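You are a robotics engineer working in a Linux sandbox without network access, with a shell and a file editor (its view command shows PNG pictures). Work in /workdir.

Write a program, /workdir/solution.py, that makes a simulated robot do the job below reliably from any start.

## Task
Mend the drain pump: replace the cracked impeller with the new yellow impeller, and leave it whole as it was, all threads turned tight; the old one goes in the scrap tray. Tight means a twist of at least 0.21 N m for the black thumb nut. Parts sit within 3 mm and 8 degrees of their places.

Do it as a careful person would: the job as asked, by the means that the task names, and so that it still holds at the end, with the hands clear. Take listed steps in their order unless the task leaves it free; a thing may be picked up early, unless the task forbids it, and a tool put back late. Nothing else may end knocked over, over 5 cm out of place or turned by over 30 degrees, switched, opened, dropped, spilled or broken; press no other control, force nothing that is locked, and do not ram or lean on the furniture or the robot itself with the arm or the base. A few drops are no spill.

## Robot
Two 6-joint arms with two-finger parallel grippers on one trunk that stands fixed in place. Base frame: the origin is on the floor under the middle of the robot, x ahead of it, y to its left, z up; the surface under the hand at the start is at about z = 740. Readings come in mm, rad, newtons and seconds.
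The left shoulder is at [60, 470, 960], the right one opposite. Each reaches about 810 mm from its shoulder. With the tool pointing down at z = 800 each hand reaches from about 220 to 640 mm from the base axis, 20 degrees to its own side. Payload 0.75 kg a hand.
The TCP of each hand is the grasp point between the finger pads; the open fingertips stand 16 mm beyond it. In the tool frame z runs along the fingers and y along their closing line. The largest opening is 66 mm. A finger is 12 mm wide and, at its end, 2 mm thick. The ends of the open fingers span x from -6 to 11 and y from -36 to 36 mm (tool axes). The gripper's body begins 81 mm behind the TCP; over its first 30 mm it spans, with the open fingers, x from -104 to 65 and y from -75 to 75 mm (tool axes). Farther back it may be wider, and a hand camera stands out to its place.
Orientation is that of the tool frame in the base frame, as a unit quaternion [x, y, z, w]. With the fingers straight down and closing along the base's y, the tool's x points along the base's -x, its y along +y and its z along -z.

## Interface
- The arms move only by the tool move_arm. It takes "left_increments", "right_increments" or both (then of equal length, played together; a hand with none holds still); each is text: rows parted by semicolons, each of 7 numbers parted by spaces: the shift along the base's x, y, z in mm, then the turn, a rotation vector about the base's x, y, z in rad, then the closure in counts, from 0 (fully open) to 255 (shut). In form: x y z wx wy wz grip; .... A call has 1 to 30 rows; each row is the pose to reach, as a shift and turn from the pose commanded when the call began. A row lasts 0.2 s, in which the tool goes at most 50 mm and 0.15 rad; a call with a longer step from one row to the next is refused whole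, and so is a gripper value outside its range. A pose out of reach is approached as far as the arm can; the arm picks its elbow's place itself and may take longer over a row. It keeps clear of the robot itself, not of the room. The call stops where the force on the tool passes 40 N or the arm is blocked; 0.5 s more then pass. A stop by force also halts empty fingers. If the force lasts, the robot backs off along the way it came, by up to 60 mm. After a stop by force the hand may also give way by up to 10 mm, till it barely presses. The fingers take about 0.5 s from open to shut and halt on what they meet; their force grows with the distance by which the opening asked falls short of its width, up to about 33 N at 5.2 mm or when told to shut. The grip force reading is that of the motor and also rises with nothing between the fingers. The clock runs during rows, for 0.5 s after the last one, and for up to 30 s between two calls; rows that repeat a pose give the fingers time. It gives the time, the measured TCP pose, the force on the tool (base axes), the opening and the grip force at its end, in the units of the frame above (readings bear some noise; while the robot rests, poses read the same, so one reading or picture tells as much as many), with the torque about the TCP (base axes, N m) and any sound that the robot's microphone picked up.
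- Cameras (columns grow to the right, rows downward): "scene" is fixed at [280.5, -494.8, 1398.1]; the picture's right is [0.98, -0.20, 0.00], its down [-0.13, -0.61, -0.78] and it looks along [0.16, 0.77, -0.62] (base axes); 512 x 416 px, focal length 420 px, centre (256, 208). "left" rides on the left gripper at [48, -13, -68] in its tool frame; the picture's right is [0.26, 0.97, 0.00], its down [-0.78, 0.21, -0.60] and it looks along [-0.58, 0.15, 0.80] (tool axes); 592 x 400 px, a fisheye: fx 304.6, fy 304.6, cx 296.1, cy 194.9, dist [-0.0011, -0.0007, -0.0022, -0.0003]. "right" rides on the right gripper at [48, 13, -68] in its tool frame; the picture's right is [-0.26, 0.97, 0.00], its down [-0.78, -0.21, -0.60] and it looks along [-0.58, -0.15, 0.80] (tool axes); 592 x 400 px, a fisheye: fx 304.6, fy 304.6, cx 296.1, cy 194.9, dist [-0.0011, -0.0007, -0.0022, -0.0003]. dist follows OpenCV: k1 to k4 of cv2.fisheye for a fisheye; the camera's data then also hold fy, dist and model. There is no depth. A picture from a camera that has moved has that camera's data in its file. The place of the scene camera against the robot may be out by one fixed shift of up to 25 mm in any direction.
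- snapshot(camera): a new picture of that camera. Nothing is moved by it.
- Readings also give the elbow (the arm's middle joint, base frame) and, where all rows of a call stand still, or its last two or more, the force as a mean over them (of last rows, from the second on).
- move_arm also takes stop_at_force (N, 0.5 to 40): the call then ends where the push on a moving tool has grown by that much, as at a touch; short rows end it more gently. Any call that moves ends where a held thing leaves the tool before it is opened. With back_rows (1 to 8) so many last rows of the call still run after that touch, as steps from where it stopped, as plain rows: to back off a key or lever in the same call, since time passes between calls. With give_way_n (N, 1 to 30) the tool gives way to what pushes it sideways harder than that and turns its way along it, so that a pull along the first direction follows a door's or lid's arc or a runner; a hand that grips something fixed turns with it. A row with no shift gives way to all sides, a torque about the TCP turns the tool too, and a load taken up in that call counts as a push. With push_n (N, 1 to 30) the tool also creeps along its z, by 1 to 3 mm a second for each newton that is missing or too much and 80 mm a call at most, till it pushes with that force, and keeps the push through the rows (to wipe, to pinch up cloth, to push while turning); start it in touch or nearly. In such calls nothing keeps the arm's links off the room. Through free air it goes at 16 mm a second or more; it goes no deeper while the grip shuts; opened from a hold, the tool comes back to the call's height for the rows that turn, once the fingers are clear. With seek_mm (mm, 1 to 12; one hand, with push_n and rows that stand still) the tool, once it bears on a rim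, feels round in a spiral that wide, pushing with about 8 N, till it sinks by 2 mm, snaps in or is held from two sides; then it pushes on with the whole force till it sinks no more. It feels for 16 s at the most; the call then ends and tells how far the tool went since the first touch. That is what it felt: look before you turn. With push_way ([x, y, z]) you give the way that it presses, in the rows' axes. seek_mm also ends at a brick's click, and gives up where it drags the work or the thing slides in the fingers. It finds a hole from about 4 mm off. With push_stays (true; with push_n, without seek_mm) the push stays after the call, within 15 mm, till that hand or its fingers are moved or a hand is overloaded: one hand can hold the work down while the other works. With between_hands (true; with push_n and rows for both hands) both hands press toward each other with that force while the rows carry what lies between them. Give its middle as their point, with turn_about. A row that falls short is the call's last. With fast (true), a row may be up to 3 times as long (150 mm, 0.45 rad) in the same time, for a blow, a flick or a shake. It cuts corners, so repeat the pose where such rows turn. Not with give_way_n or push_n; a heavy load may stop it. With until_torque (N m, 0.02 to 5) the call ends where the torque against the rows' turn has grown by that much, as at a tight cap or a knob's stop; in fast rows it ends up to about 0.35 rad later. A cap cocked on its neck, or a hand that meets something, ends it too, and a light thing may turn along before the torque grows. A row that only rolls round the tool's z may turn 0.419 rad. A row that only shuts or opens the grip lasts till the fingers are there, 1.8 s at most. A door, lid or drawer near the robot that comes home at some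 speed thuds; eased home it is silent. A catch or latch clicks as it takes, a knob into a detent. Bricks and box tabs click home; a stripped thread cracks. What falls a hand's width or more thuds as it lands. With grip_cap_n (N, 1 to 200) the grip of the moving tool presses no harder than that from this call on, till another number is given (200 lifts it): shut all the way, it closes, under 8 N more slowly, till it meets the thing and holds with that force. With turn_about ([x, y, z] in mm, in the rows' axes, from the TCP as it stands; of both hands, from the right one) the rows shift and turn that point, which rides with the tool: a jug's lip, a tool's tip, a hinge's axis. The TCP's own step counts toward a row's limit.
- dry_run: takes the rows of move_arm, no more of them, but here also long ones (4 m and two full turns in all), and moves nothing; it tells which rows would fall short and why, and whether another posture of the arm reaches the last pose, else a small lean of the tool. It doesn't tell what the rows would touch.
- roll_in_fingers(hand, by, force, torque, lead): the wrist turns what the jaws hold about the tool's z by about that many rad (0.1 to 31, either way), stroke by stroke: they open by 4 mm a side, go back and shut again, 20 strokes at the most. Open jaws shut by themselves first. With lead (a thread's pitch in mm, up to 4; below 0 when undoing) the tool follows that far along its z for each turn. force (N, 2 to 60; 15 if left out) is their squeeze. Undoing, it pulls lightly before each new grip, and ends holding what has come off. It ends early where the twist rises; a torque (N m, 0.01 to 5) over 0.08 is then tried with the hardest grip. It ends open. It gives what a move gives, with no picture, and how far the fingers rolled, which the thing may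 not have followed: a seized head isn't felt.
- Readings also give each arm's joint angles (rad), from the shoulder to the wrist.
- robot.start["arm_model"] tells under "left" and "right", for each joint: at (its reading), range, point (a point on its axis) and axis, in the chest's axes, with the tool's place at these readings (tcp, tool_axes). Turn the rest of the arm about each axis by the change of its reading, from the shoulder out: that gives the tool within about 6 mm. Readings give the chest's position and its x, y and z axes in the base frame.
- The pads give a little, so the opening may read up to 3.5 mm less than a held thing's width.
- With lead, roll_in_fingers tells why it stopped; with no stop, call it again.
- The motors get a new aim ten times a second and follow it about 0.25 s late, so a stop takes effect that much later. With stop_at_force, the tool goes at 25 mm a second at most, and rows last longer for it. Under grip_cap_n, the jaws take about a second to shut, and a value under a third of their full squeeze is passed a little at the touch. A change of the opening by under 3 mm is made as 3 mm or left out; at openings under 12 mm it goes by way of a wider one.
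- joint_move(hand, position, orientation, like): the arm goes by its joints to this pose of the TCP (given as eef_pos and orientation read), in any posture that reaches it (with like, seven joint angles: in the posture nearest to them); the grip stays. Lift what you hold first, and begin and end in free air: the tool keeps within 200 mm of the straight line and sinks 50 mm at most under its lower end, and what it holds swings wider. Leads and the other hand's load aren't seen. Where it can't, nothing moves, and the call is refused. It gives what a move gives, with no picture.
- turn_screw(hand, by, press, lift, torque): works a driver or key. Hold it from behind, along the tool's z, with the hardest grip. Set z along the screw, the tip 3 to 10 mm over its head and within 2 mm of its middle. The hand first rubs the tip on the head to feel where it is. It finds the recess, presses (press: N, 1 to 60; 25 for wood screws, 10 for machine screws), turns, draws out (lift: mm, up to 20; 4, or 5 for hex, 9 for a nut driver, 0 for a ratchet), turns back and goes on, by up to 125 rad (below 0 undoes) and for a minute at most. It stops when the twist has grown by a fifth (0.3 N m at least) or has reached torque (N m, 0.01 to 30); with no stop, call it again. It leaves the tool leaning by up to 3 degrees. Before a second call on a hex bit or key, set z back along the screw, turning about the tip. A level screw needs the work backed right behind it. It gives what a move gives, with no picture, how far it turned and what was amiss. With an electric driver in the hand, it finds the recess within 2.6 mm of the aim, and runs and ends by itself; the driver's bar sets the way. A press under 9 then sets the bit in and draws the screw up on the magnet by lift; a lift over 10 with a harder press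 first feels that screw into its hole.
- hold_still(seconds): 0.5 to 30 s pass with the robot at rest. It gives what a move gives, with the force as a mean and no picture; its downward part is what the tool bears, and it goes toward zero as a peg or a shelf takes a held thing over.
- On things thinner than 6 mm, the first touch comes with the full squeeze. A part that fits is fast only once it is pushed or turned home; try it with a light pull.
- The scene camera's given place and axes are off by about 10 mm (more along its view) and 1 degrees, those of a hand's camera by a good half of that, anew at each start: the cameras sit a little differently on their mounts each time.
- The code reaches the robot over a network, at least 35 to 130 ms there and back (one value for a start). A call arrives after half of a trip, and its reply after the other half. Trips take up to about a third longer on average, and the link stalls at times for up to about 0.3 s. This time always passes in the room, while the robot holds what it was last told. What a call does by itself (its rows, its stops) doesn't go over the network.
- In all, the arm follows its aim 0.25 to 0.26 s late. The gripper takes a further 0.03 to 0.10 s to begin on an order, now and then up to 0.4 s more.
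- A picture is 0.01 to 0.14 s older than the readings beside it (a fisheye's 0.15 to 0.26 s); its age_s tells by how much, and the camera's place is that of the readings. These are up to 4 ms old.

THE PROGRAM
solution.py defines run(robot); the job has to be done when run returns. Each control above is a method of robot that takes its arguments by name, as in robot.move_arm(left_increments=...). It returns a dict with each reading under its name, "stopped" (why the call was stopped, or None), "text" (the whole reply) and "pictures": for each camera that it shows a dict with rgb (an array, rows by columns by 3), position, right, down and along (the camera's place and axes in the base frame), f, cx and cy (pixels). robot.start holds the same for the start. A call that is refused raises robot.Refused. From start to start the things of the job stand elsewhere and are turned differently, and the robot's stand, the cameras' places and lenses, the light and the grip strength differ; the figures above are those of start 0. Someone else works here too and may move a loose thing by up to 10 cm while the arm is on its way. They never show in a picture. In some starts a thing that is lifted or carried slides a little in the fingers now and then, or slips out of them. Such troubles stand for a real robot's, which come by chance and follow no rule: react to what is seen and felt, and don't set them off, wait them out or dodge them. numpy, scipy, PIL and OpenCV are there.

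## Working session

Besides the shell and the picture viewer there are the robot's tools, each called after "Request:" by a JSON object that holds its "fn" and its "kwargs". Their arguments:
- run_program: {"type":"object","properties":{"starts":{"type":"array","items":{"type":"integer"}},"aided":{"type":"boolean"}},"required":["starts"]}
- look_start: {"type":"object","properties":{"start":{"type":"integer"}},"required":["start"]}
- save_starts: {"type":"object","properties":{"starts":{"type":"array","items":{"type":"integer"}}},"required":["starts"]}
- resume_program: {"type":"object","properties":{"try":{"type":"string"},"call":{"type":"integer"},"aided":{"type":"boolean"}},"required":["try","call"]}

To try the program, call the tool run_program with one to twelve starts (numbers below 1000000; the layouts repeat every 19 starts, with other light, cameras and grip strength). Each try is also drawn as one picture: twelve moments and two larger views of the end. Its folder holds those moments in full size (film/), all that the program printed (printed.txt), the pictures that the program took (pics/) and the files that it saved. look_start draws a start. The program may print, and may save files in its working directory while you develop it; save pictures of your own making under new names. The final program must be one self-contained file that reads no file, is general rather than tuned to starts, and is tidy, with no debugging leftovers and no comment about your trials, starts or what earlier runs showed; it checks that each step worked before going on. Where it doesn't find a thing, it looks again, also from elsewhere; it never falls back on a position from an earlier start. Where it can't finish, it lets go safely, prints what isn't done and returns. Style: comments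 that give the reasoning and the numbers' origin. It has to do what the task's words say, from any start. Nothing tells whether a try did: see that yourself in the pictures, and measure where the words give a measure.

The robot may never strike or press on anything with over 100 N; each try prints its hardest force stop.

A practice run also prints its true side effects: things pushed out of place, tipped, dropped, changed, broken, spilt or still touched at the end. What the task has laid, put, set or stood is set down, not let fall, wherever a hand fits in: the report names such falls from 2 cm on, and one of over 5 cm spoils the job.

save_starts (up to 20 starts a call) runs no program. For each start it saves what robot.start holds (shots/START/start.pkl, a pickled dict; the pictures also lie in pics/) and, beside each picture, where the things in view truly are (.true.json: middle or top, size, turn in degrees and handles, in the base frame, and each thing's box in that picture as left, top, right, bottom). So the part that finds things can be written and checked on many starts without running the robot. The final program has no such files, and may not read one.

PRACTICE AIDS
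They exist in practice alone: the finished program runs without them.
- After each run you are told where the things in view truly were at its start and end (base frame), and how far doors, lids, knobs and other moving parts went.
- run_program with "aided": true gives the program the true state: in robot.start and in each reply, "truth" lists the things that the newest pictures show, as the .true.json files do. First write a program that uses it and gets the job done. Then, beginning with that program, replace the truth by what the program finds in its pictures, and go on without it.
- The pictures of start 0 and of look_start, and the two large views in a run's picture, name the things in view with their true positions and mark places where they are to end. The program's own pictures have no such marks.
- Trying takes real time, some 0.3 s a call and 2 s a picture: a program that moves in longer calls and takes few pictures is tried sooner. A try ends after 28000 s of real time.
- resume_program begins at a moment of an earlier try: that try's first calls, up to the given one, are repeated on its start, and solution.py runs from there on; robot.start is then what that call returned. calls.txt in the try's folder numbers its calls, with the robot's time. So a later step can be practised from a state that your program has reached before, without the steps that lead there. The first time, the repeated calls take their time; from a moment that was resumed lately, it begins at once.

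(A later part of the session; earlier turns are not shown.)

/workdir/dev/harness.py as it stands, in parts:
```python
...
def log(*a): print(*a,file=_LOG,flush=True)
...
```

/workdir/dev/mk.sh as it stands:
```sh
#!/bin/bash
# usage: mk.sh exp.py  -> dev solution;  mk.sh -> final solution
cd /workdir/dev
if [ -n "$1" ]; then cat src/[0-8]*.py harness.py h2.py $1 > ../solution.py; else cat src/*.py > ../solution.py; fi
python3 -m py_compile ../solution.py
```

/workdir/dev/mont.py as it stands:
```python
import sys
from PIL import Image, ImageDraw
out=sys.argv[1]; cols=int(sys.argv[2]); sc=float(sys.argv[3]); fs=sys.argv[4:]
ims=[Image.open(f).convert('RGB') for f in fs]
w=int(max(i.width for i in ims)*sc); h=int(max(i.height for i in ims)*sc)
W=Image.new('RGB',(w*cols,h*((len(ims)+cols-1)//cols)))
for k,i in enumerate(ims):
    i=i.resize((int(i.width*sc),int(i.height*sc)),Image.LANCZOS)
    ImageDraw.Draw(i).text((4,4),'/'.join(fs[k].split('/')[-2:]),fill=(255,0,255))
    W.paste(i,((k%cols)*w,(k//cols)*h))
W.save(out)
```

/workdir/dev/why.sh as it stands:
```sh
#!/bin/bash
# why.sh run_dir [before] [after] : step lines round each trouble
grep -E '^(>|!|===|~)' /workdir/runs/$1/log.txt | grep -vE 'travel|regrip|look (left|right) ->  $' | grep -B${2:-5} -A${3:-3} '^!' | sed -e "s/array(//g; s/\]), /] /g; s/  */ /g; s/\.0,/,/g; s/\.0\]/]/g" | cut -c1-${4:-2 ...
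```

Request:
{"fn": "run_program", "kwargs": {"starts": [7,8,9,10,11,12,13,14,15,16,17,18], "aided": true}}

```text
start 7: the program ran to its end; ended at 801 s after 538 calls; force stops 0; side effects: none; picture: runs/026_start7/film.png
truly, at the start (base frame, mm): yellow impeller middle [557.0, -29.0, 754.0], turned 6.0 degrees; pump housing middle [506.0, 200.0, 846.0], turned -90.0 degrees; black thumb nut middle [478.0, 254.0, 856.0], turned -90.0 degrees; black thumb nut middle [478.0, 146.0, 856.0], turned -90.0 degrees; drain scrap top [433.0, -166.0, 744.0], turned -87.0 degrees; scrap tray middle [433.0, -166.0, 755.0], turned -87.0 degrees
truly, at the end (base frame, mm): pump housing middle [507.0, 200.0, 846.0], turned -90.0 degrees; black thumb nut middle [478.0, 254.0, 856.0], turned -163.0 degrees; black thumb nut middle [478.0, 146.0, 856.0], turned -173.0 degrees; cracked impeller middle [435.0, -165.0, 758.0], turned -136.0 degrees; drain scrap top [433.0, -166.0, 744.0], turned -87.0 degrees; scrap tray middle [433.0, -166.0, 755.0], turned -87.0 degrees
done 538

start 8: the program ran to its end; ended at 774 s after 513 calls; force stops 1, the hardest at 42 N; side effects: none; picture: runs/026_start8/film.png
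truly, at the start (base frame, mm): yellow impeller middle [292.0, 54.0, 754.0], turned 42.0 degrees; pump housing middle [506.0, 150.0, 846.0], turned -90.0 degrees; black thumb nut middle [478.0, 204.0, 856.0], turned -90.0 degrees; black thumb nut middle [478.0, 96.0, 856.0], turned -90.0 degrees; drain scrap top [494.0, -108.0, 744.0], turned -87.0 degrees; scrap tray middle [494.0, -108.0, 755.0], turned -87.0 degrees; pump leaflet middle [699.0, 53.0, 873.0], turned -84.0 degrees
truly, at the end (base frame, mm): pump housing middle [507.0, 150.0, 846.0], turned -90.0 degrees; black thumb nut middle [478.0, 204.0, 856.0], turned -146.0 degrees; black thumb nut middle [478.0, 96.0, 856.0], turned 176.0 degrees; cracked impeller middle [495.0, -107.0, 758.0], turned -129.0 degrees; drain scrap top [494.0, -108.0, 744.0], turned -87.0 degrees; scrap tray middle [494.0, -108.0, 755.0], turned -87.0 degrees
done 513

start 9: the program ran to its end; ended at 877 s after 614 calls; force stops 0; side effects: none; picture: runs/026_start9/film.png
truly, at the start (base frame, mm): yellow impeller middle [521.0, -39.0, 754.0], turned -153.0 degrees; pump housing middle [506.0, 150.0, 846.0], turned -90.0 degrees; black thumb nut middle [478.0, 204.0, 856.0], turned -90.0 degrees; black thumb nut middle [478.0, 96.0, 856.0], turned -90.0 degrees; drain scrap top [464.0, -204.0, 744.0], turned -64.0 degrees; scrap tray middle [464.0, -204.0, 755.0], turned -64.0 degrees
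truly, at the end (base frame, mm): pump housing middle [506.0, 149.0, 846.0], turned -90.0 degrees; black thumb nut middle [478.0, 204.0, 856.0], turned -169.0 degrees; black thumb nut middle [478.0, 96.0, 856.0], turned 145.0 degrees; cracked impeller middle [465.0, -204.0, 758.0], turned -137.0 degrees; drain scrap top [464.0, -204.0, 744.0], turned -64.0 degrees; scrap tray middle [464.0, -204.0, 755.0], turned -64.0 degrees
Trouble: the yellow impeller is no longer where it was seen
Trouble: the first thumb nut stops 9 mm short of its seat
Trouble: the second thumb nut stops 4 mm short of its seat
done 614

start 10: the program ran to its end; ended at 1134 s after 696 calls; force stops 1, the hardest at 41 N; side effects: none; picture: runs/026_start10/film.png
truly, at the start (base frame, mm): yellow impeller middle [656.0, 159.0, 754.0], turned -164.0 degrees; pump housing middle [556.0, 200.0, 846.0], turned -90.0 degrees; black thumb nut middle [528.0, 254.0, 856.0], turned -90.0 degrees; black thumb nut middle [528.0, 146.0, 856.0], turned -90.0 degrees; drain scrap top [540.0, -131.0, 744.0], turned -105.0 degrees; scrap tray middle [540.0, -131.0, 755.0], turned -105.0 degrees
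truly, at the end (base frame, mm): yellow impeller middle [540.0, 200.0, 836.0], turned 179.0 degrees; pump housing middle [359.0, 207.0, 777.0], turned -103.0 degrees; black thumb nut middle [533.0, 377.0, 748.0], turned 42.0 degrees; black thumb nut middle [391.0, 200.0, 749.0], turned 18.0 degrees; cracked impeller middle [540.0, -131.0, 758.0], turned -139.0 degrees; drain scrap top [540.0, -131.0, 744.0], turned -105.0 degrees; scrap tray middle [540.0, -131.0, 755.0], turned -105.0 degrees
Trouble: the second thumb nut slipped out of the fingers
Trouble: a pose was out of reach
Trouble: not found: pump housing
Trouble: not found: pump housing
Trouble: not found: pump housing
Trouble: not found: pump housing
Trouble: not found: pump housing
Trouble: not found: pump housing
NOT DONE put the housing back
FAILED 696

start 11: the program ran to its end; ended at 513 s after 349 calls; force stops 0; side effects: none; picture: runs/026_start11/film.png
truly, at the start (base frame, mm): yellow impeller middle [406.0, 234.0, 754.0], turned -129.0 degrees; pump housing middle [556.0, 250.0, 846.0], turned -90.0 degrees; black thumb nut middle [528.0, 304.0, 856.0], turned -90.0 degrees; black thumb nut middle [528.0, 196.0, 856.0], turned -90.0 degrees; cracked impeller middle [540.0, 250.0, 836.0], turned -90.0 degrees; drain scrap top [445.0, 22.0, 744.0], turned -29.0 degrees; scrap tray middle [445.0, 22.0, 755.0], turned -29.0 degrees
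truly, at the end (base frame, mm): 
Trouble: the first thumb nut slipped out of the fingers
Trouble: the first thumb nut is no longer where it was seen
Trouble: the first thumb nut is no longer where it was seen
Trouble: the first thumb nut is no longer where it was seen
Trouble: the first thumb nut is no longer where it was seen
Trouble: the first thumb nut is no longer where it was seen
Trouble: the first thumb nut is no longer where it was seen
NOT DONE screw on the first nut
FAILED 349

start 12: the program ran to its end; ended at 799 s after 574 calls; force stops 0; side effects: none; picture: runs/026_start12/film.png
truly, at the start (base frame, mm): yellow impeller middle [595.0, 147.0, 754.0], turned -94.0 degrees; pump housing middle [506.0, 150.0, 846.0], turned -90.0 degrees; black thumb nut middle [478.0, 204.0, 856.0], turned -90.0 degrees; black thumb nut middle [478.0, 96.0, 856.0], turned -90.0 degrees; drain scrap top [405.0, -119.0, 744.0], turned 36.0 degrees; scrap tray middle [405.0, -119.0, 755.0], turned 36.0 degrees
truly, at the end (base frame, mm): pump housing middle [506.0, 150.0, 846.0], turned -90.0 degrees; black thumb nut middle [478.0, 204.0, 856.0], turned 58.0 degrees; black thumb nut middle [478.0, 96.0, 856.0], turned 150.0 degrees; cracked impeller middle [405.0, -120.0, 758.0], turned -130.0 degrees; drain scrap top [405.0, -119.0, 744.0], turned 36.0 degrees; scrap tray middle [405.0, -119.0, 755.0], turned 36.0 degrees
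done 574

start 13: the program ran to its end; ended at 733 s after 511 calls; force stops 1, the hardest at 40 N; side effects: none; picture: runs/026_start13/film.png
truly, at the start (base frame, mm): yellow impeller middle [391.0, 279.0, 754.0], turned -39.0 degrees; pump housing middle [556.0, 250.0, 846.0], turned -90.0 degrees; black thumb nut middle [528.0, 304.0, 856.0], turned -90.0 degrees; black thumb nut middle [528.0, 196.0, 856.0], turned -90.0 degrees; drain scrap top [416.0, 13.0, 744.0], turned -159.0 degrees; front panel middle [490.0, -820.0, 773.0], turned 0.0 degrees
truly, at the end (base frame, mm): pump housing middle [557.0, 250.0, 846.0], turned -90.0 degrees; black thumb nut middle [528.0, 196.0, 856.0], turned -165.0 degrees; cracked impeller middle [418.0, 12.0, 758.0], turned -143.0 degrees; drain scrap top [416.0, 13.0, 744.0], turned -159.0 degrees
Trouble: stopped in row 2 (left hand): the force on the tool passed its limit at 40 N (the readings are from after the stop); the commanded pose is now the measured one
done 511

start 14: the program ran to its end; ended at 818 s after 617 calls; force stops 0; side effects: none; picture: runs/026_start14/film.png
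truly, at the start (base frame, mm): yellow impeller middle [379.0, 22.0, 754.0], turned 25.0 degrees; pump housing middle [506.0, 150.0, 846.0], turned -90.0 degrees; black thumb nut middle [478.0, 204.0, 856.0], turned -90.0 degrees; black thumb nut middle [478.0, 96.0, 856.0], turned -90.0 degrees; drain scrap top [548.0, -97.0, 744.0], turned -37.0 degrees; scrap tray middle [548.0, -97.0, 755.0], turned -37.0 degrees
truly, at the end (base frame, mm): pump housing middle [506.0, 150.0, 846.0], turned -90.0 degrees; black thumb nut middle [478.0, 96.0, 856.0], turned 145.0 degrees; cracked impeller middle [545.0, -100.0, 758.0], turned -145.0 degrees; drain scrap top [548.0, -97.0, 744.0], turned -37.0 degrees; scrap tray middle [548.0, -97.0, 755.0], turned -37.0 degrees
Trouble: the pump housing stops 3 mm short of its seat
done 617

start 15: the program ran to its end; ended at 872 s after 599 calls; force stops 0; side effects: none; picture: runs/026_start15/film.png
truly, at the start (base frame, mm): yellow impeller middle [513.0, 7.0, 754.0], turned 0.0 degrees; pump housing middle [506.0, 150.0, 846.0], turned -90.0 degrees; black thumb nut middle [478.0, 204.0, 856.0], turned -90.0 degrees; black thumb nut middle [478.0, 96.0, 856.0], turned -90.0 degrees; drain scrap top [510.0, -177.0, 744.0], turned -93.0 degrees; scrap tray middle [510.0, -177.0, 755.0], turned -93.0 degrees
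truly, at the end (base frame, mm): pump housing middle [507.0, 150.0, 846.0], turned -90.0 degrees; black thumb nut middle [478.0, 204.0, 856.0], turned 145.0 degrees; black thumb nut middle [478.0, 96.0, 856.0], turned -31.0 degrees; cracked impeller middle [513.0, -175.0, 758.0], turned -142.0 degrees; drain scrap top [510.0, -177.0, 744.0], turned -93.0 degrees; scrap tray middle [510.0, -177.0, 755.0], turned -93.0 degrees
Trouble: the second thumb nut has slid in the fingers
done 599

start 16: the program ran to its end; ended at 714 s after 505 calls; force stops 0; side effects: none; picture: runs/026_start16/film.png
truly, at the start (base frame, mm): yellow impeller middle [391.0, 81.0, 754.0], turned 105.0 degrees; pump housing middle [506.0, 200.0, 846.0], turned -90.0 degrees; black thumb nut middle [478.0, 254.0, 856.0], turned -90.0 degrees; black thumb nut middle [478.0, 146.0, 856.0], turned -90.0 degrees; drain scrap top [505.0, -127.0, 744.0], turned -56.0 degrees; scrap tray middle [505.0, -127.0, 755.0], turned -56.0 degrees
truly, at the end (base frame, mm): pump housing middle [506.0, 200.0, 846.0], turned -90.0 degrees; black thumb nut middle [478.0, 146.0, 856.0], turned -173.0 degrees; cracked impeller middle [505.0, -123.0, 758.0], turned -143.0 degrees; drain scrap top [505.0, -127.0, 744.0], turned -56.0 degrees; scrap tray middle [505.0, -127.0, 755.0], turned -56.0 degrees
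done 505

start 17: the program ran to its end; ended at 764 s after 498 calls; force stops 0; side effects: none; picture: runs/026_start17/film.png
truly, at the start (base frame, mm): yellow impeller middle [545.0, 416.0, 754.0], turned -45.0 degrees; pump housing middle [556.0, 250.0, 846.0], turned -90.0 degrees; black thumb nut middle [528.0, 304.0, 856.0], turned -90.0 degrees; black thumb nut middle [528.0, 196.0, 856.0], turned -90.0 degrees; drain scrap top [416.0, -51.0, 744.0], turned -79.0 degrees; scrap tray middle [416.0, -51.0, 755.0], turned -79.0 degrees
truly, at the end (base frame, mm): pump housing middle [557.0, 250.0, 846.0], turned -90.0 degrees; black thumb nut middle [528.0, 304.0, 856.0], turned -167.0 degrees; black thumb nut middle [528.0, 196.0, 856.0], turned -174.0 degrees; cracked impeller middle [418.0, -51.0, 758.0], turned -144.0 degrees; drain scrap top [416.0, -51.0, 744.0], turned -79.0 degrees; scrap tray middle [416.0, -51.0, 755.0], turned -79.0 degrees
done 498

start 18: the program ran to its end; ended at 874 s after 648 calls; force stops 0; side effects: none; picture: runs/026_start18/film.png
truly, at the start (base frame, mm): yellow impeller middle [396.0, 127.0, 754.0], turned 163.0 degrees; pump housing middle [556.0, 150.0, 846.0], turned -90.0 degrees; black thumb nut middle [528.0, 204.0, 856.0], turned -90.0 degrees; black thumb nut middle [528.0, 96.0, 856.0], turned -90.0 degrees; drain scrap top [526.0, -148.0, 744.0], turned -130.0 degrees; scrap tray middle [526.0, -148.0, 755.0], turned -130.0 degrees
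truly, at the end (base frame, mm): pump housing middle [556.0, 150.0, 846.0], turned -90.0 degrees; black thumb nut middle [528.0, 204.0, 856.0], turned -165.0 degrees; black thumb nut middle [528.0, 96.0, 856.0], turned -162.0 degrees; cracked impeller middle [529.0, -142.0, 758.0], turned -140.0 degrees; drain scrap top [526.0, -148.0, 744.0], turned -130.0 degrees; scrap tray middle [526.0, -148.0, 755.0], turned -130.0 degrees
Trouble: stopped in row 12 (left hand): the arm was blocked (hand on something outside); the commanded pose is now the measured one
Trouble: the first thumb nut stops 9 mm short of its seat
done 648
```

```bash
cd /workdir/dev; ./mk.sh; grep -h '^~' /workdir/runs/026_*/log.txt | cut -c1-200; for s in 10 11; do echo "#### $s"; ./why.sh 026_start$s 3 3 260 | head -24; done
```

```text
~ #253 moved yellow impeller [521. -39. 754.] -153.0 -> [455. -56. 755.] -150.0 0 since 251
~ #254 moved yellow impeller [455. -56. 755.] -150.0 -> [437. -61. 754.] -149.0 0 since 253
#### 10
=== step 6 fit the yellow impeller
> #248 (0) refind left yellow impeller -> True ([657.3, 161.8, 740.1] 15, [('yellow im', [656, 159, 754], -164, 0), ('cracked i', [540, -131, 758], -139, 0)])
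> #252 (0) refind left yellow impeller -> True ([657.4, 161.7, 740.3] 16, [('yellow im', [656, 159, 754], -164, 0), ('cracked i', [540, -131, 758], -139, 0)])
! #258 410s in settle : a pose was out of reach
> #265 (0) refind left yellow impeller -> True ([660.8, 161. , 740.5] 15, [('yellow im', [660, 158, 754], -165, 0), ('cracked i', [540, -131, 758], -139, 0)])
> #269 (0) refind left yellow impeller -> True ([661.5, 160.9, 740.7] 15, [('yellow im', [660, 158, 754], -165, 0), ('cracked i', [540, -131, 758], -139, 0)])
> #276 (4) settle -> [0.2 0.1 0.9]
--
> #381 (0) find right pump housing -> False [('pump hous', [359, 207, 777], -103, 12)]
> #386 (0) find left pump housing -> False [('pump hous', [359, 207, 777], -103, 12)]
> #390 (0) find left pump housing -> False [('pump hous', [359, 207, 777], -103, 12)]
! #390 612s in pick pump housing: not found: pump housing
> #397 (0) find left pump housing -> False [('pump hous', [359, 207, 777], -103, 12)]
> #397 (0) refind left pump housing -> False [('pump hous', [359, 207, 777], -103, 12)]
> #401 (0) find left pump housing -> False [('pump hous', [359, 207, 777], -103, 12)]
--
> #442 (0) find right pump housing -> False [('pump hous', [359, 207, 777], -103, 12)]
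> #447 (0) find left pump housing -> False [('pump hous', [359, 207, 777], -103, 12)]
> #451 (0) find left pump housing -> False [('pump hous', [359, 207, 777], -103, 12)]
! #451 715s in pick pump housing: not found: pump housing
> #458 (0) find left pump housing -> False [('pump hous', [359, 207, 777], -103, 12)]
> #458 (0) refind left pump housing -> False [('pump hous', [359, 207, 777], -103, 12)]
> #462 (0) find left pump housing -> False [('pump hous', [359, 207, 777], -103, 12)]
--
#### 11
> #74 (1) slide 8.4 36.0 -> True ([ 0.11, 0.49, -3.49] [521.7, 290.1, 891.1]))
> #75 (2) draw_off first thumb nut 14.0 -> 
> #78 (2) look left -> ('first thumb nut', 'local', [-0.3, 0. , 21.2] [ -0., 0., 143.] 'rel', [ -5.3, 131. , -66. ] [('black thu', [524, 434, 756], 54, 0), ('black thu', [528, 196, 856], -90, 0)])
! #80 138s in put_down left : the first thumb nut slipped out of the fingers
=== step 3 take off the second nut
> #91 (0) settle -> [-0.4 -0.5 -1.2]
> #92 (4) grip left second thumb nut -> 
--
> #289 (0) refind left first thumb nut -> True ([491.3, 459. , 740. ] -2, [('black thu', [524, 434, 756], 54, 0), ('black thu', [528, 196, 856], -90, 0)])
> #293 (0) find left first thumb nut -> False [('black thu', [524, 434, 756], 54, 0), ('black thu', [528, 196, 856], -90, 0)]
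> #293 (0) refind left first thumb nut -> False [('black thu', [524, 434, 756], 54, 0), ('black thu', [528, 196, 856], -90, 0)]
! #293 441s in pick first thumb nut: the first thumb nut is no longer where it was seen
> #300 (0) find left first thumb nut -> True ([490.8, 460.4, 740. ] 4, [('black thu', [524, 434, 756], 54, 0), ('black thu', [528, 196, 856], -90, 0)])
> #300 (0) refind left first thumb nut -> True ([490.8, 460.4, 740. ] 4, [('black thu', [524, 434, 756], 54, 0), ('black thu', [528, 196, 856], -90, 0)])
> #304 (0) find left first thumb nut -> False [('black thu', [524, 434, 756], 54, 0), ('black thu', [528, 196, 856], -90, 0)]
> #304 (0) refind left first thumb nut -> False [('black thu', [524, 434, 756], 54, 0), ('black thu', [528, 196, 856], -90, 0)]
! #304 455s in pick first thumb nut: the first thumb nut is no longer where it was seen
> #311 (0) find left first thumb nut -> True ([490.9, 460.7, 740. ] 1, [('black thu', [524, 434, 756], 54, 0), ('black thu', [528, 196, 856], -90, 0)])
> #311 (0) refind left first thumb nut -> True ([490.9, 460.7, 740. ] 1, [('black thu', [524, 434, 756], 54, 0), ('black thu', [528, 196, 856], -90, 0)])
> #315 (0) find left first thumb nut -> False [('black thu', [524, 434, 756], 54, 0), ('black thu', [528, 196, 856], -90, 0)]
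> #315 (0) refind left first thumb nut -> False [('black thu', [524, 434, 756], 54, 0), ('black thu', [528, 196, 856], -90, 0)]
! #315 468s in pick first thumb nut: the first thumb nut is no longer where it was seen
> #322 (0) find left first thumb nut -> True ([491.4, 461. , 740. ] 1, [('black thu', [524, 434, 756], 54, 0), ('black thu', [528, 196, 856], -90, 0)])
> #322 (0) refind left first thumb nut -> True ([491.4, 461. , 740. ] 1, [('black thu', [524, 434, 756], 54, 0), ('black thu', [528, 196, 856], -90, 0)])
```

Request:
{"fn": "run_program", "kwargs": {"starts": [16]}}

```text
start 16: the program ran to its end; ended at 720 s after 511 calls; force stops 0; side effects: none; picture: runs/027_start16/film.png
truly, at the start (base frame, mm): yellow impeller middle [391.0, 81.0, 754.0], turned 105.0 degrees; pump housing middle [506.0, 200.0, 846.0], turned -90.0 degrees; black thumb nut middle [478.0, 254.0, 856.0], turned -90.0 degrees; black thumb nut middle [478.0, 146.0, 856.0], turned -90.0 degrees; drain scrap top [505.0, -127.0, 744.0], turned -56.0 degrees; scrap tray middle [505.0, -127.0, 755.0], turned -56.0 degrees
truly, at the end (base frame, mm): pump housing middle [506.0, 199.0, 846.0], turned -90.0 degrees; black thumb nut middle [478.0, 146.0, 856.0], turned -164.0 degrees; cracked impeller middle [504.0, -127.0, 758.0], turned -143.0 degrees; drain scrap top [505.0, -127.0, 744.0], turned -56.0 degrees; scrap tray middle [505.0, -127.0, 755.0], turned -56.0 degrees
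The pump is mended.
```

```bash
cd /workdir/runs; for s in 10 11; do echo "### $s"; grep -B22 -A6 -m1 '^! .*slipped' 026_start$s/log.txt | grep -vE 'lead|fit/' | sed -e "s/array(//g; s/  */ /g" | cut -c1-330; done; ls 026_start11/pics | head -5; python3 ../dev/mont.py /tmp/m.png 3 0.45 $(ls 026_start11/fit/0293_* | tail -1) $(ls 026_start11/fit/0289_* | tail -1) $(ls 026_start11/fit/0078_* | head -1) $(ls 026_start10/fit/0397_* | tail -1)  $(ls 026_start10/fit/0401_* | tail -1) 026_start10/film/$(ls 026_start10/film | tail -1)
```

```text
### 10
 #139 245.5 move_arm l p[528.2, 146.6, 873.2] w38.8 g0.1 F[-5.0, 3.6, -1.8] T[0.05, 0.03, 0.05] 
 #140 246.7 move_arm l p[529.7, 146.7, 873.1] w26.5 g32.9 F[3.4, -2.0, 2.2] T[0.0, 0.04, 0.07] 
> #140 (3) regrip_nut second thumb nut -2.9 -> 
 #141 250.4 move_arm l p[529.0, 145.8, 875.9] w26.5 g32.7 F[-3.0, 2.7, 0.5] T[0.03, 0.05, -0.1] 
 turn 2.85 tz -0.10 w 26.5 h 6.00
 #142 251.7 move_arm l p[529.6, 145.9, 880.2] w26.5 g33.1 F[-0.4, -0.4, -4.3] T[-0.05, -0.04, -0.01] 
> #142 (1) slide 4.0 12.0 -> True ([-0.48, 0.66, -3.57]), [527.9, 143.5, 880.1]))
 #143 252.9 move_arm l p[529.3, 146.0, 887.4] w26.5 g33.2 F[1.8, -0.7, -3.4] T[-0.04, -0.05, 0.01] 
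 #144 254.1 move_arm l p[529.1, 146.3, 888.3] w26.5 g33.0 F[0.5, -0.3, -4.0] T[-0.04, -0.05, 0.07] 
> #144 (2) slide 8.7 36.0 -> True ([ 0.42, -0.36, -3.96]), [527.4, 143.9, 888.2]))
 #145 255.1 move_arm l p[528.4, 146.6, 901.4] w26.5 g33.3 F[0.0, 0.5, -4.0] T[-0.07, -0.09, 0.01] 
> #145 (3) draw_off second thumb nut 14.0 -> 
 #146 259.7 move_arm l p[386.3, 213.8, 821.9] w0.0 g25.5 F[-0.7, 1.8, 0.0] T[-0.1, -0.01, -0.06] stopped in row 17 (left hand): the held thing left the tool; the commanded pose is now the measured one ['heard: thud', 'stopped in row 17 (left hand): the held thing left the tool; the commanded pose is now the measured one']
 #147 260.5 joint_move l {'hand': 'left', 'position': [390.19798362490326, 210.7056408676547, 831.8413851943747], 'orientation': [0.8865057578154668, -0.4626890913322013, 0.004225811936451691, 0.0029135263315451312], 'like': [0.663, 0.438, 0.0, 1.798, 0.005, 0.918, 2.84]} p[385.8, 214.4, 822.0] w0.0 g25.4 F[0.8, 1.6, -1.3] T[-0.
! #147 260s in travel left : the second thumb nut slipped out of the fingers
 #148 261.3 move_arm l p[385.8, 214.4, 822.0] w0.0 g25.9 F[2.5, -1.5, -0.8] T[-0.03, 0.03, 0.02] 
 #149 262.5 move_arm l p[384.8, 214.7, 822.1] w41.8 g0.1 F[-0.8, -0.5, -1.0] T[0.0, -0.07, 0.03] 
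 #150 263.9 move_arm l p[384.0, 215.1, 862.5] w41.8 g0.0 F[-0.2, -0.3, -5.0] T[-0.05, -0.07, 0.02] 
### 11
> #73 (1) slide 4.0 12.0 -> True ([-1.1 , 0.84, -4.59]), [519.5, 291.1, 879.9]))
 #74 129.9 move_arm l p[531.2, 299.2, 891.5] w26.7 g32.9 F[0.3, -0.6, -3.3] T[-0.06, -0.06, -0.07] 
> #74 (1) slide 8.4 36.0 -> True ([ 0.11, 0.49, -3.49]), [521.7, 290.1, 891.1]))
 #75 131.0 move_arm l p[532.5, 298.3, 908.4] w26.7 g32.8 F[0.5, -0.2, -4.4] T[0.01, -0.07, 0.05] 
> #75 (2) draw_off first thumb nut 14.0 -> 
 #76 134.1 move_arm l p[524.7, 431.9, 805.3] w26.4 g0.1 F[0.4, -0.2, 2.1] T[0.01, 0.04, -0.05] 
> #76 (1) travel left -> 
 meas first thumb nut FAILED
 meas first thumb nut FAILED
 meas first thumb nut FAILED
 meas pump change [ 0.19 0.48 -0.34] [-0.04 0. -0.01] at [530.29 237.12 740.03] [ 0.02 -0.06 -1.33]
> #78 (2) look left -> ('first thumb nut', 'local', [-0.3, 0. , 21.2]), [ -0., 0., 143.]), 'rel', [ -5.3, 131. , -66. ]), [('black thu', [524.0, 434.0, 756.0], 54.0, 0), ('black thu', [528.0, 196.0, 856.0], -90.0, 0)])
 #79 137.0 move_arm l p[522.7, 432.4, 801.5] w0.0 g23.6 F[-0.7, 0.3, -0.9] T[-0.03, 0.08, 0.0] stopped in row 1 (left hand): the held thing left the tool; the commanded pose is now the measured one ['stopped in row 1 (left hand): the held thing left the tool; the commanded pose is now the measured one']
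 #80 137.8 joint_move l {'hand': 'left', 'position': [529.7501252478545, 430.58621984038683, 813.4283457695498], 'orientation': [0.9785662768951777, -0.20390386685117057, 0.02130397670337213, -0.019426666808092033], 'like': [0.096, 0.592, 0.0, 1.6, -0.044, 0.932, 2.854]} p[522.6, 432.6, 801.5] w0.0 g24.2 F[-3.1, 1.6, 0.0] T[-0.0
! #80 138s in put_down left : the first thumb nut slipped out of the fingers
 #81 138.7 move_arm l p[522.6, 432.6, 801.5] w0.0 g23.6 F[-2.9, 0.9, -0.9] T[-0.08, -0.13, -0.03] 
 #82 140.0 move_arm l p[523.5, 432.3, 801.8] w41.7 g0.1 F[-3.7, -0.2, -0.5] T[0.02, -0.09, 0.0] 
 #83 141.6 move_arm l p[524.9, 432.0, 842.6] w41.7 g0.1 F[-0.4, -0.6, -4.0] T[0.04, -0.09, 0.0] 
000_left.json
000_left.png
000_right.json
000_right.png
000_scene.json
```

View /tmp/m.png

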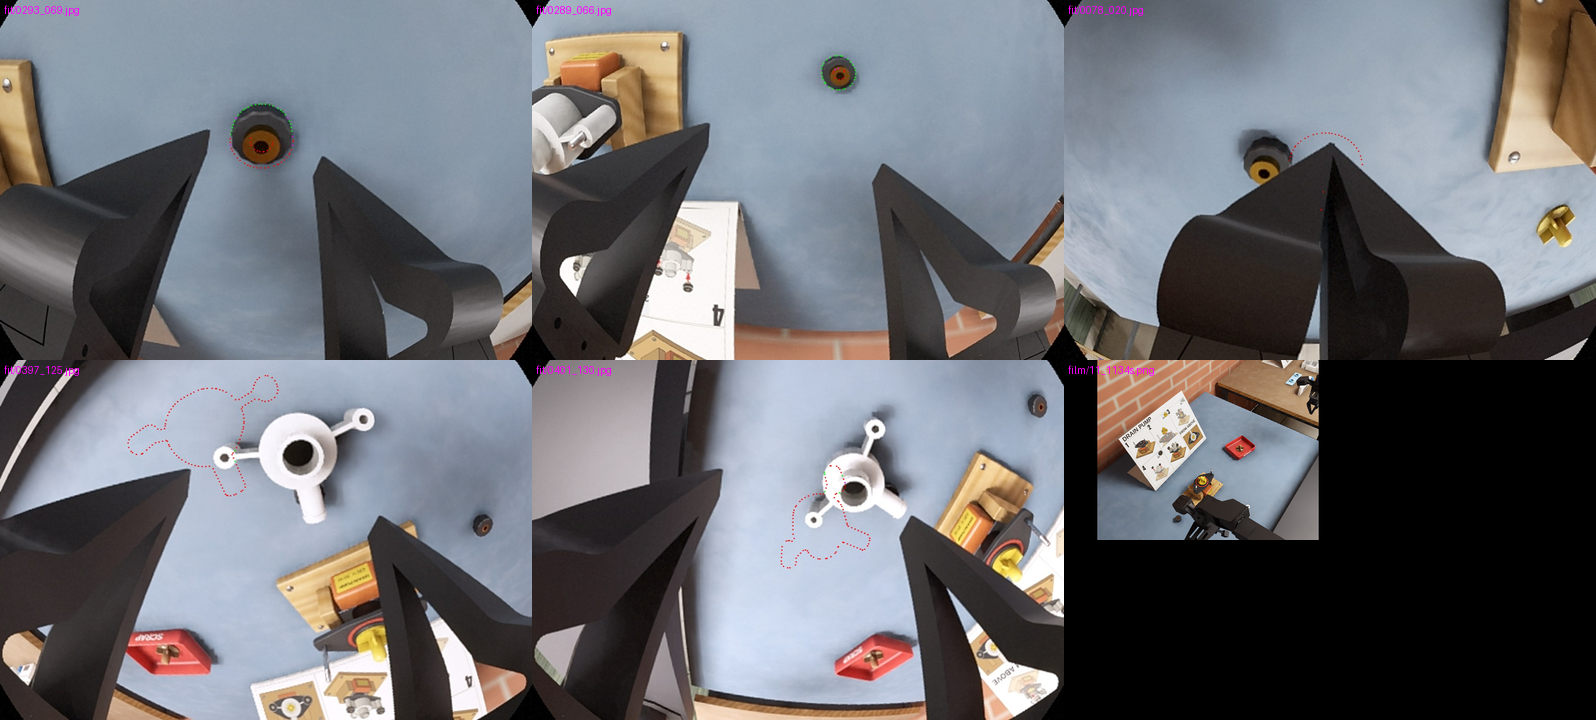

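```bash
cd /workdir/runs; cat > ../dev/ctx.sh <<'EOF'
#!/bin/bash
# ctx.sh run pattern before after [n-th]: raw log round a line
grep -vE 'lead|fit/' /workdir/runs/$1/log.txt | grep -B$3 -A$4 -m${5:-1} -E "$2" | sed -e "s/array(//g; s/\]), /] /g; s/  */ /g; s/\.0,/,/g; s/\.0\]/]/g; s/move_arm //; s/\['stops so far.*//; s/{'hand.*}//" | cut -c1-${6:-210}
EOF
chmod +x ../dev/ctx.sh; C=../dev/ctx.sh; echo "## 18"; $C 026_start18 '^! .*blocked' 9 3; echo "## 13"; $C 026_start13 '^! ' 12 5;  echo "## 14"; $C 026_start14 '^! ' 14 1; echo "## 15"; $C 026_start15 '^! ' 16 2
```

```text
## 18
 #115 183.7 l p[529.9, 96.9, 866.4] w39.0 g0.0 F[-2.4, 2.5, 0.7] T[0, -0.01, 0.06] 
> #115 (8) settle -> [-0.6 0.3 1.3]
 #116 184.8 l p[529.9, 97.1, 866.3] w26.0 g33.0 F[2.9, -2, 1.3] T[0.18, -0.01, 0.1] 
> #116 (11) regrip_nut second thumb nut -2.9 -> 
 #117 188.4 l p[529.7, 96.8, 866.4] w26.0 g33.0 F[9, -6.2, 5.7] T[0.21, -0.05, -0.12] 
 turn 2.85 tz -0.12 w 26.0 h 1.81
 #118 190.0 l p[529.7, 96.8, 868.5] w39.0 g0.1 F[-7, 5, 0.3] T[-0.04, -0.03, 0.02] 
 #119 192.9 l p[512.5, 112.9, 861.5] w38.5 g0.0 F[-13.7, 8.5, -1.5] T[-1.06, 0.23, 0.76] stopped in row 12 (left hand): the arm was blocked (hand on something outside); the commanded pose is now the measured on
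 #120 193.7 joint_move l  p[512.1, 112.4, 861.3] w38.8 g0.1 F[10.3, -9.5, 1.6] T[-0.23, 0.3, 0.5] 
! #120 194s in regrip_nut second thumb nut -2.9: stopped in row 12 (left hand): the arm was blocked (hand on something outside); the commanded pose is now the measured one
 #121 194.4 l p[511.8, 112.4, 861.3] w39.0 g0.1 F[11.6, -8.4, 2.7] T[-0.07, 0.29, 0.19] 
 #122 195.4 l p[510.8, 111.8, 861.4] w41.5 g0.0 F[-3.7, 1.6, 1.4] T[-0.33, 0.08, 0.13] 
 #123 196.8 l p[513.2, 109.6, 909] w42.0 g0.1 F[11.7, -8.9, 0.7] T[0, 0.02, -0.07] 
## 13
> #114 (1) settle -> [ 0.7 -0.2 0.9]
 #115 190.1 l p[527.5, 194.3, 866.2] w26.0 g33.0 F[-2.3, 0.9, 2.2] T[-0.06, 0.06, -0.14] 
> #115 (5) grip left second thumb nut -> 
 #116 193.7 l p[527.5, 194.8, 866.7] w26.0 g32.9 F[-4.2, 1.6, 3.6] T[-0.07, -0.25, -0.1] 
 turn 2.85 tz -0.10 w 26.0 h 0.91
 #117 194.9 l p[527.6, 194.6, 865.4] w39.0 g0.1 F[2.8, -1.8, 1.2] T[0.05, 0.07, -0.09] 
 #118 198.7 l p[518, 190.3, 862.6] w39.2 g0.7 F[-6.4, 0.6, 4.6] T[0.08, -0.02, 0.3] 
 #119 199.7 l p[517.6, 190.5, 862.6] w39.5 g1.8 F[-11.6, 1.4, 2.3] T[0.03, 0.06, 0.64] 
 #120 200.7 l p[517.5, 190.8, 862.7] w39.5 g1.4 F[-15.3, 1.7, 0.5] T[0.32, 0.53, 0.65] 
 #121 201.7 l p[517.7, 190.8, 862.6] w39.5 g0.9 F[-13.9, -0.3, 3.1] T[0.57, 0.99, 0.67] 
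 #122 203.0 l p[516.6, 190.8, 862.5] w39.2 g0.9 F[-0.1, -0.1, 0.3] T[-0.03, -0.06, 0.08] stopped in row 2 (left hand): the force on the tool passed its limit at 40 N (the readings are from after the stop); the 
 #123 203.8 joint_move l  p[516.1, 191, 862.7] w39.0 g0.1 F[-6.8, 4.6, -1.4] T[0.02, -0.09, -0.01] 
! #123 204s in settle : stopped in row 2 (left hand): the force on the tool passed its limit at 40 N (the readings are from after the stop); the commanded pose is now the measured one
 #124 204.6 l p[516.2, 191, 862.8] w39.0 g0.0 F[2.5, -1.3, -0.4] T[0.05, 0.07, -0.01] 
 #125 205.6 l p[516, 191.8, 862.9] w42.0 g0.1 F[-3.5, 2.7, -1.4] T[-0.08, -0.05, -0.05] 
 #126 207.0 l p[516.9, 191.1, 904.2] w42.0 g0.1 F[0.4, 1.3, -2.9] T[-0.08, -0.12, 0.04] 
 #127 208.6 l p[528.6, 194.1, 906.2] w42.0 g0.1 F[-1.3, -0.2, -2] T[0.01, 0.13, 0.09] 
> #127 (1) travel left -> 
## 14
 #326 467.7 l p[488.3, 145.5, 906.6] w29.0 g32.8 F[0.3, 0, 0.9] T[0.03, 0.09, 0] 
> #326 (3) slide -10.2 16.0 -> True ([ 0.46, -0.38, 1.76] [482.9, 149.5, 907.7]))
 #327 468.8 l p[488, 145.3, 898.8] w29.0 g33.1 F[-3.4, 1.2, 0] T[-0.05, -0.04, -0.06] 
 #328 470.0 l p[488.2, 145.4, 891] w29.0 g33.2 F[0.3, 0, 2.4] T[0, 0.07, -0.03] 
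 #329 471.1 l p[489.1, 144.9, 882.9] w29.0 g33.4 F[0.4, -0.8, 2.2] T[0.01, 0.13, 0.02] 
 #330 472.3 l p[488.6, 145.1, 875.3] w29.0 g33.4 F[0.3, -0.5, 2.9] T[0.01, 0.07, 0.03] 
 #331 473.4 l p[488.6, 145, 868.8] w29.0 g32.4 F[0.7, 0.8, 5.6] T[-0.15, 0.2, -0.04] 
 #332 474.6 l p[489.3, 144.9, 868.1] w29.0 g33.1 F[3.5, -4, 11.5] T[0.29, 0.22, 0.01] 
 #333 475.7 l p[489.4, 144.8, 867.9] w29.0 g33.4 F[0.5, -0.1, 17.3] T[0.06, 0.01, 0.02] 
> #333 (7) slide -44.5 16.0 -> False ([-2.14, 2.09, 16.03] [484. , 148.7, 869. ]))
 #334 476.5 l p[489.2, 144.9, 869.9] w29.0 g33.0 F[-9.1, 6.9, -2.5] T[-0.01, -0.01, 0.01] 
 meas pump housing change [-0.15 -0.16 -0.12] [ 0.15 -0.16 0.04] at [483.49 149.09 820.74] [0.48 0.07 0.58] in hand [ 0.36 -0.06 51.1 ] [ 0.1 -0.04 0.12]
 meas pump change [0.01 0.3 0.1 ] [-0.02 0.06 -0.01] at [483.48 149.46 739.94] [ 0.09 -0.24 0.43]
> #336 (2) look left -> ('pump housing', 'local', [ 0.4, -0.1, 51.1] [ 0., -0., 0.] 'rel', [ 0.3, -0.5, 2.9] [('pump hous', [507, 149, 848], -90, 0)])
! #336 478s in put_on pump housing 44.0 0.0 16.0: the pump housing stops 3 mm short of its seat
 #337 478.4 l p[489.4, 144.7, 871.3] w29.0 g32.9 F[-7.4, 4.1, -2.8] T[-0.05, -0.11, -0.03] 
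## 15
 meas second thumb nut change [-0.1 0.08 0.76] [0.08 0.31 0.12] at [325.21 213.7 762.71] [ 0.37 0.6 -2.28] in hand [-0.96 0.16 21.54] [ -0.21 -0.57 -42.13]
 meas pump change [-0.15 0.21 -0.21] [-0.03 -0.01 -0. ] at [487.56 144.1 739.72] [-0.02 -0.16 -0.05]
> #470 (2) look left -> ('second thumb nut', 'local', [-1. , 0.2, 21.5] [ -0., -1., -42.] 'rel', [-150.6, 123.4, -84.7] [('black thu', [478, 204, 856], 145, 0), ('black thu', [329, 219, 772], 41, 1)])
> #470 (17) pick second thumb nut -> 
 #471 695.7 l p[481.3, 92.7, 911.1] w26.0 g33.7 F[-12.1, 10.1, -2.1] T[-0.01, -0.12, -0.1] 
 #472 696.5 l p[481.3, 92.7, 911.1] w26.0 g32.8 F[-11.7, 10.5, -3.2] T[0.01, -0.1, -0.07] 
> #472 (2) travel left -> 
 meas second thumb nut FAILED
 meas second thumb nut FAILED
 meas second thumb nut change [ 0.43 -0.84 1.31] [ 3.23 5.93 -0.12] at [478.12 88.19 887.98] [ -9.04 3.2 162.69] in hand [-0.52 -0.68 22.85] [ 0.69 6.27 -42.19]
 meas pump change [-0.05 0.39 -0.03] [-0.2 0.03 -0.1 ] at [487.54 144.09 739.72] [-0.02 -0.15 -0.04]
> #474 (2) look left -> ('second thumb nut', 'local', [-0.5, -0.7, 22.9] [ 1., 6., -42.] 'rel', [ 2.9, -2.1, 40.1] [('black thu', [478, 204, 856], 145, 0), ('black thu', [480, 95, 896], -164, 2)])
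 #475 699.9 l p[480.7, 91.7, 892.9] w26.0 g33.2 F[-10.9, 9.5, -1.6] T[0, -0.06, 0.08] 
 meas second thumb nut change [-0.02 0.03 0.1 ] [-0.26 0.23 -0.43] at [475.27 88.18 870.05] [ -0.38 0.94 163.58] in hand [-0.54 -0.64 22.95] [ 0.39 6.39 -42.64]
 meas pump change [0.12 0.32 0.44] [-0.13 0.01 -0.03] at [487.52 144.09 739.72] [-0.02 -0.14 -0.04]
> #477 (2) look left -> ('second thumb nut', 'local', [-0.5, -0.6, 23. ] [ 0., 6., -43.] 'rel', [ 0.1, -1.9, 22.7] [('black thu', [478, 204, 856], 145, 0), ('black thu', [478, 95, 878], -164, 4)])
! #477 701s in put_on second thumb nut 14.0 6.0 10.0 2.9: the second thumb nut has slid in the fingers
 #478 702.1 l p[481.5, 90.2, 900.3] w26.0 g32.8 F[-9.7, 9.5, -0.9] T[-0.02, -0.08, 0.05] 
 #479 703.3 l p[482.5, 89.5, 904.5] w26.0 g33.1 F[5.9, -5.9, -1.8] T[-0.11, -0.09, -0.05] 
```

```bash
cd /workdir/runs; C=../dev/ctx.sh; echo "## 9"; $C 026_start9 '^! .*short' 17 0 2; echo "## 18"; $C 026_start18 '^! .*short' 17 0;  echo "## 8"; $C 026_start8 'passed its limit' 8 5
```

```text
## 9
 #409 598.3 l p[479.3, 203.5, 887.4] w26.9 g32.6 F[6.3, -3.1, -2.6] T[0, 0.09, -0.02] 
 #410 599.3 l p[479.1, 203.5, 888.2] w26.9 g33.4 F[7.1, -4.8, -1.8] T[0.01, -0.07, -0.02] 
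 #411 600.3 l p[479.1, 203.5, 888.2] w26.9 g33.1 F[7.9, -4.6, -2.4] T[-0.02, -0.07, -0.02] 
 #412 601.4 l p[477.6, 205.5, 888.4] w26.9 g32.6 F[2.8, -1.8, -1.9] T[0.01, 0.04, -0.03] 
 #413 602.4 l p[478.5, 204.7, 888.2] w26.9 g32.8 F[3.5, -1.7, -1.4] T[0.07, 0.08, -0.04] 
 #414 603.4 l p[478.7, 204.6, 888.2] w26.9 g32.8 F[2.4, -0.9, -1.2] T[0.03, 0.04, -0.06] 
 #415 604.4 l p[479.2, 202.7, 888.3] w26.9 g33.1 F[7.2, -4.7, -1.5] T[0.13, 0.03, 0.01] 
> #415 (12) settle -> [-0.6 1.4 -1.7]
 #416 605.6 l p[479.1, 202.9, 886.1] w26.9 g32.7 F[1.6, -0.1, 2.6] T[0, 0.09, -0.04] 
 #417 606.9 l p[479.1, 202.8, 882.9] w26.9 g33.0 F[-0.1, -0.5, 2.6] T[0, 0.1, -0.04] 
 #418 608.0 l p[480, 202.3, 881.1] w26.9 g33.3 F[1, -0.7, 4.7] T[-0.01, 0.13, -0.01] 
 #419 609.2 l p[480.2, 202.2, 881.1] w26.9 g33.1 F[4.7, -3.3, 9.1] T[0.08, 0.13, -0.07] 
> #419 (4) slide -10.7 10.0 -> False ([ 5. , -3.08, 9.28] [478.8, 201.2, 881.6]))
 #420 610.1 l p[480, 202.1, 882.5] w26.9 g32.7 F[-7.3, 4.2, -0.5] T[0.02, -0.06, -0.03] 
 meas first thumb nut change [ 0.05 -0.03 -0.04] [ 0.03 0.17 -0.12] at [478.66 201.02 862.92] [ -0.53 -0.13 161.68] in hand [ 0.2 -0.04 20.31] [ -0.15 0.98 -31.19]
 meas pump change [ 0.06 0.02 -0.09] [ 0.02 -0. 0. ] at [489.78 149.32 739.79] [ 0.07 -0.39 -0.32]
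> #422 (2) look left -> ('first thumb nut', 'local', [ 0.2, -0. , 20.3] [ -0., 1., -31.] 'rel', [ 1.4, -2.1, 15. ] [('black thu', [479, 201, 872], -168, 1), ('black thu', [341, 211, 748], 33, 0)])
! #422 611s in put_on first thumb nut 14.0 6.0 10.0 2.9: the first thumb nut stops 9 mm short of its seat
--
 #519 746.9 l p[479.1, 96.8, 886.6] w25.8 g33.0 F[1.9, -1.6, 2.9] T[-0.01, 0.12, -0.08] 
 meas second thumb nut change [-0.04 -0.01 0.07] [ 0.07 0.22 -0.18] at [476.61 95.94 867.47] [ -1.04 -0.14 164.45] in hand [-0.59 0.03 20.33] [ -0.5 1.34 -43.06]
 meas pump change [0.12 0.28 0.35] [ 0.01 -0.04 0.02] at [489.79 149.08 739.86] [ 0.1 -0.41 -0.32]
> #521 (2) look left -> ('second thumb nut', 'local', [-0.6, 0. , 20.3] [ -1., 1., -43.] 'rel', [ 0.2, 1.3, 20.2] [('black thu', [478, 204, 856], -169, 0), ('black thu', [478, 97, 876], -163, 1)])
 #522 749.2 l p[479.4, 95.8, 884.2] w25.8 g32.7 F[2.1, -1.4, 3] T[0.06, 0.03, 0.06] 
> #522 (1) settle -> [-0.5 -0.3 1. ]
 #523 750.4 l p[479, 95.4, 881.7] w25.8 g32.6 F[1.3, -1.2, 2.5] T[0.11, 0.01, 0.07] 
 #524 751.6 l p[478.8, 95.7, 879.2] w25.8 g33.2 F[2.1, -2.7, 1.6] T[0.09, 0.04, 0.05] 
 #525 752.8 l p[479.7, 96.1, 876] w25.8 g32.9 F[1.9, -2.8, 2] T[0.01, 0.1, 0.04] 
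> #525 (3) slide -8.0 10.0 -> True ([ 1.79, -2.03, 2.21] [477.7, 94.7, 877.8]))
 #526 754.0 l p[479.6, 95.8, 873.1] w25.8 g33.3 F[2.1, -2.3, 9.7] T[0.06, 0.26, 0.01] 
 #527 755.2 l p[479.6, 95.8, 873.2] w25.8 g33.0 F[-9.3, 8.3, 8.7] T[-0.09, -0.13, 0.04] 
> #527 (2) slide -9.8 10.0 -> False ([-7.72, 7.79, 8.28] [477.6, 94.4, 875. ]))
 #528 756.0 l p[479.4, 95.7, 873.3] w25.8 g32.5 F[-8.1, 8.4, -5.3] T[-0.22, -0.17, -0.03] 
 meas second thumb nut change [-0.02 -0.02 0.12] [ 0.06 0.22 -0.24] at [477.2 94.97 857.76] [ -0.93 -0.24 164.19] in hand [-0.6 0.02 20.45] [ -0.53 1.57 -43.3 ]
 meas pump change [-0.22 0.01 0.1 ] [ 0.02 -0.06 0.01] at [489.79 149.09 739.86] [ 0.11 -0.41 -0.32]
> #530 (2) look left -> ('second thumb nut', 'local', [-0.6, 0. , 20.5] [ -1., 2., -43.] 'rel', [ 0.7, -0. , 10.2] [('black thu', [478, 204, 856], -169, 0), ('black thu', [479, 96, 866], -163, 0)])
! #530 757s in put_on second thumb nut 14.0 6.0 10.0 2.9: the second thumb nut stops 4 mm short of its seat
## 18
 meas first thumb nut change [-0.02 0.02 -0.04] [-0.01 0.22 0.19] at [528.99 194.88 889.94] [ -0.88 0.18 163.08] in hand [ 0.38 0.04 20.38] [ -0.35 1.1 -30.51]
 meas pump change [-0.17 0.2 -0.33] [-0.02 0.2 0.07] at [541.3 143.39 739.86] [ 0.02 -0.4 -0.53]
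> #441 (2) look left -> ('first thumb nut', 'local', [ 0.4, 0. , 20.4] [ -0., 1., -31.] 'rel', [ 0.7, -3. , 42. ] [('black thu', [528, 202, 898], -167, 1), ('black thu', [385, 246, 748], 54, 0)])
 #442 603.5 l p[527.6, 204.6, 888.9] w26.8 g32.9 F[1.7, -0.6, 2.7] T[0.04, 0.04, -0.04] 
 meas first thumb nut change [ 0.03 -0.03 0.02] [-0. 0.17 0.14] at [527.49 197.69 868.06] [ -0.48 0.04 163.6 ] in hand [ 0.41 0.02 20.41] [ -0.4 1.27 -30.37]
 meas pump change [-0.37 0.22 -0.07] [-0.03 0.1 0.05] at [541.28 143.39 739.86] [ 0.01 -0.4 -0.53]
> #444 (2) look left -> ('first thumb nut', 'local', [ 0.4, 0. , 20.4] [ -0., 1., -30.] 'rel', [-0.9, -0.1, 20.3] [('black thu', [526, 205, 876], -167, 2), ('black thu', [385, 246, 748], 54, 0)])
 #445 605.7 l p[528.7, 205.4, 887.5] w26.8 g32.8 F[0.5, 0.2, 2.1] T[-0.04, -0.01, -0.08] 
> #445 (1) settle -> [-0.1 0.1 -0.9]
 #446 606.9 l p[527.7, 206.3, 883.7] w26.8 g33.2 F[1.3, -1.2, 2.3] T[-0.03, 0.07, -0.04] 
 #447 608.0 l p[528.1, 206, 882] w26.8 g32.7 F[5.2, -3.6, 8.7] T[0.03, 0.16, -0.1] 
 #448 609.2 l p[528.3, 206, 882] w26.8 g33.3 F[4, -1.8, 10.9] T[0.07, 0.01, 0.07] 
> #448 (3) slide -9.9 10.0 -> False ([ 4.42, -2.27, 11.55] [528.5, 197.9, 882.6]))
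 #449 610.0 l p[527.8, 205.5, 882.1] w26.8 g33.5 F[-4.7, 4, -2.4] T[0.02, -0.1, 0.02] 
 meas first thumb nut change [ 0. -0.02 0.01] [0.03 0.14 0.13] at [527.88 197.43 862.53] [ -1. 0.49 164.07] in hand [ 0.41 -0. 20.41] [ -0.41 1.42 -30.24]
 meas pump change [ 0.31 0.17 -0.18] [-0.04 0.08 0.03] at [541.28 143.38 739.86] [ 0.01 -0.4 -0.53]
> #451 (2) look left -> ('first thumb nut', 'local', [ 0.4, -0. , 20.4] [ -0., 1., -30.] 'rel', [-1.1, 0.1, 14.7] [('black thu', [526, 205, 871], -166, 1), ('black thu', [385, 246, 748], 54, 0)])
! #451 611s in put_on first thumb nut 14.0 6.0 10.0 2.9: the first thumb nut stops 9 mm short of its seat
## 8
 #265 427.9 l p[486.8, 142.2, 865.6] w14.1 g33.4 F[5, -2, 9.6] T[0.15, 0.17, 0.09] 
 #266 429.1 l p[486.8, 142.3, 864] w14.1 g32.7 F[-1.5, 1.4, 11.4] T[-0.16, -0.14, -0.03] 
> #266 (3) slide -7.9 32.0 -> True ([ 3.86, -2.41, 13.11] [478.7, 149.4, 862.9]))
 #267 430.6 l p[487.3, 142.1, 863.2] w14.1 g32.7 F[3.3, -1.4, 12.8] T[0.14, 0.24, -0.03] 
 #268 431.8 l p[486.9, 142.3, 860] w14.1 g33.0 F[3.5, -2.1, 14.8] T[0.06, 0.06, 0.05] 
 #269 433.1 l p[486.8, 142.4, 854.6] w14.1 g33.6 F[3.4, -1.2, 15.5] T[0, 0.07, 0.02] 
 #270 434.3 l p[486.9, 142.3, 853.6] w14.1 g33.1 F[6, -3.7, 20.2] T[-0.06, 0.22, -0.03] 
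 #271 435.5 l p[487.2, 142.5, 852.6] w14.1 g33.3 F[7.1, -5.3, 27.9] T[0.1, 0.1, 0.04] 
 #272 436.7 l p[487.1, 143, 853.1] w14.1 g32.6 F[1.4, -1.9, 3.2] T[0.02, -0.01, -0.01] stopped in row 3 (left hand): the force on the tool passed its limit at 42 N (the readings are from after the stop); the co
 #273 437.6 joint_move l  p[487.1, 143.1, 853] w14.1 g32.6 F[-0.6, 0.2, 1] T[-0.06, -0.1, 0.01] 
> #273 (7) slide -18.0 32.0 -> False ([-0.6, 0.2, 1. ] [479. , 150.2, 851.9]))
 #274 438.4 l p[487.1, 143.1, 853] w14.1 g32.9 F[-0.7, 1.1, 1.6] T[-0.03, -0.09, -0.02] 
 meas yellow impeller change [-0.19 0.31 -0.77] [ 0.04 -0.04 0.06] at [479.24 150.15 823.4 ] [ 0.31 -0.46 -90.14] in hand [-0.16 0.08 28.45] [ 0.22 -0.47 -89.94]
 meas pump change [-0. 0.3 0.03] [-0.08 -0.03 -0. ] at [479.21 149.4 739.68] [-0.27 -0.02 -0.04]
```

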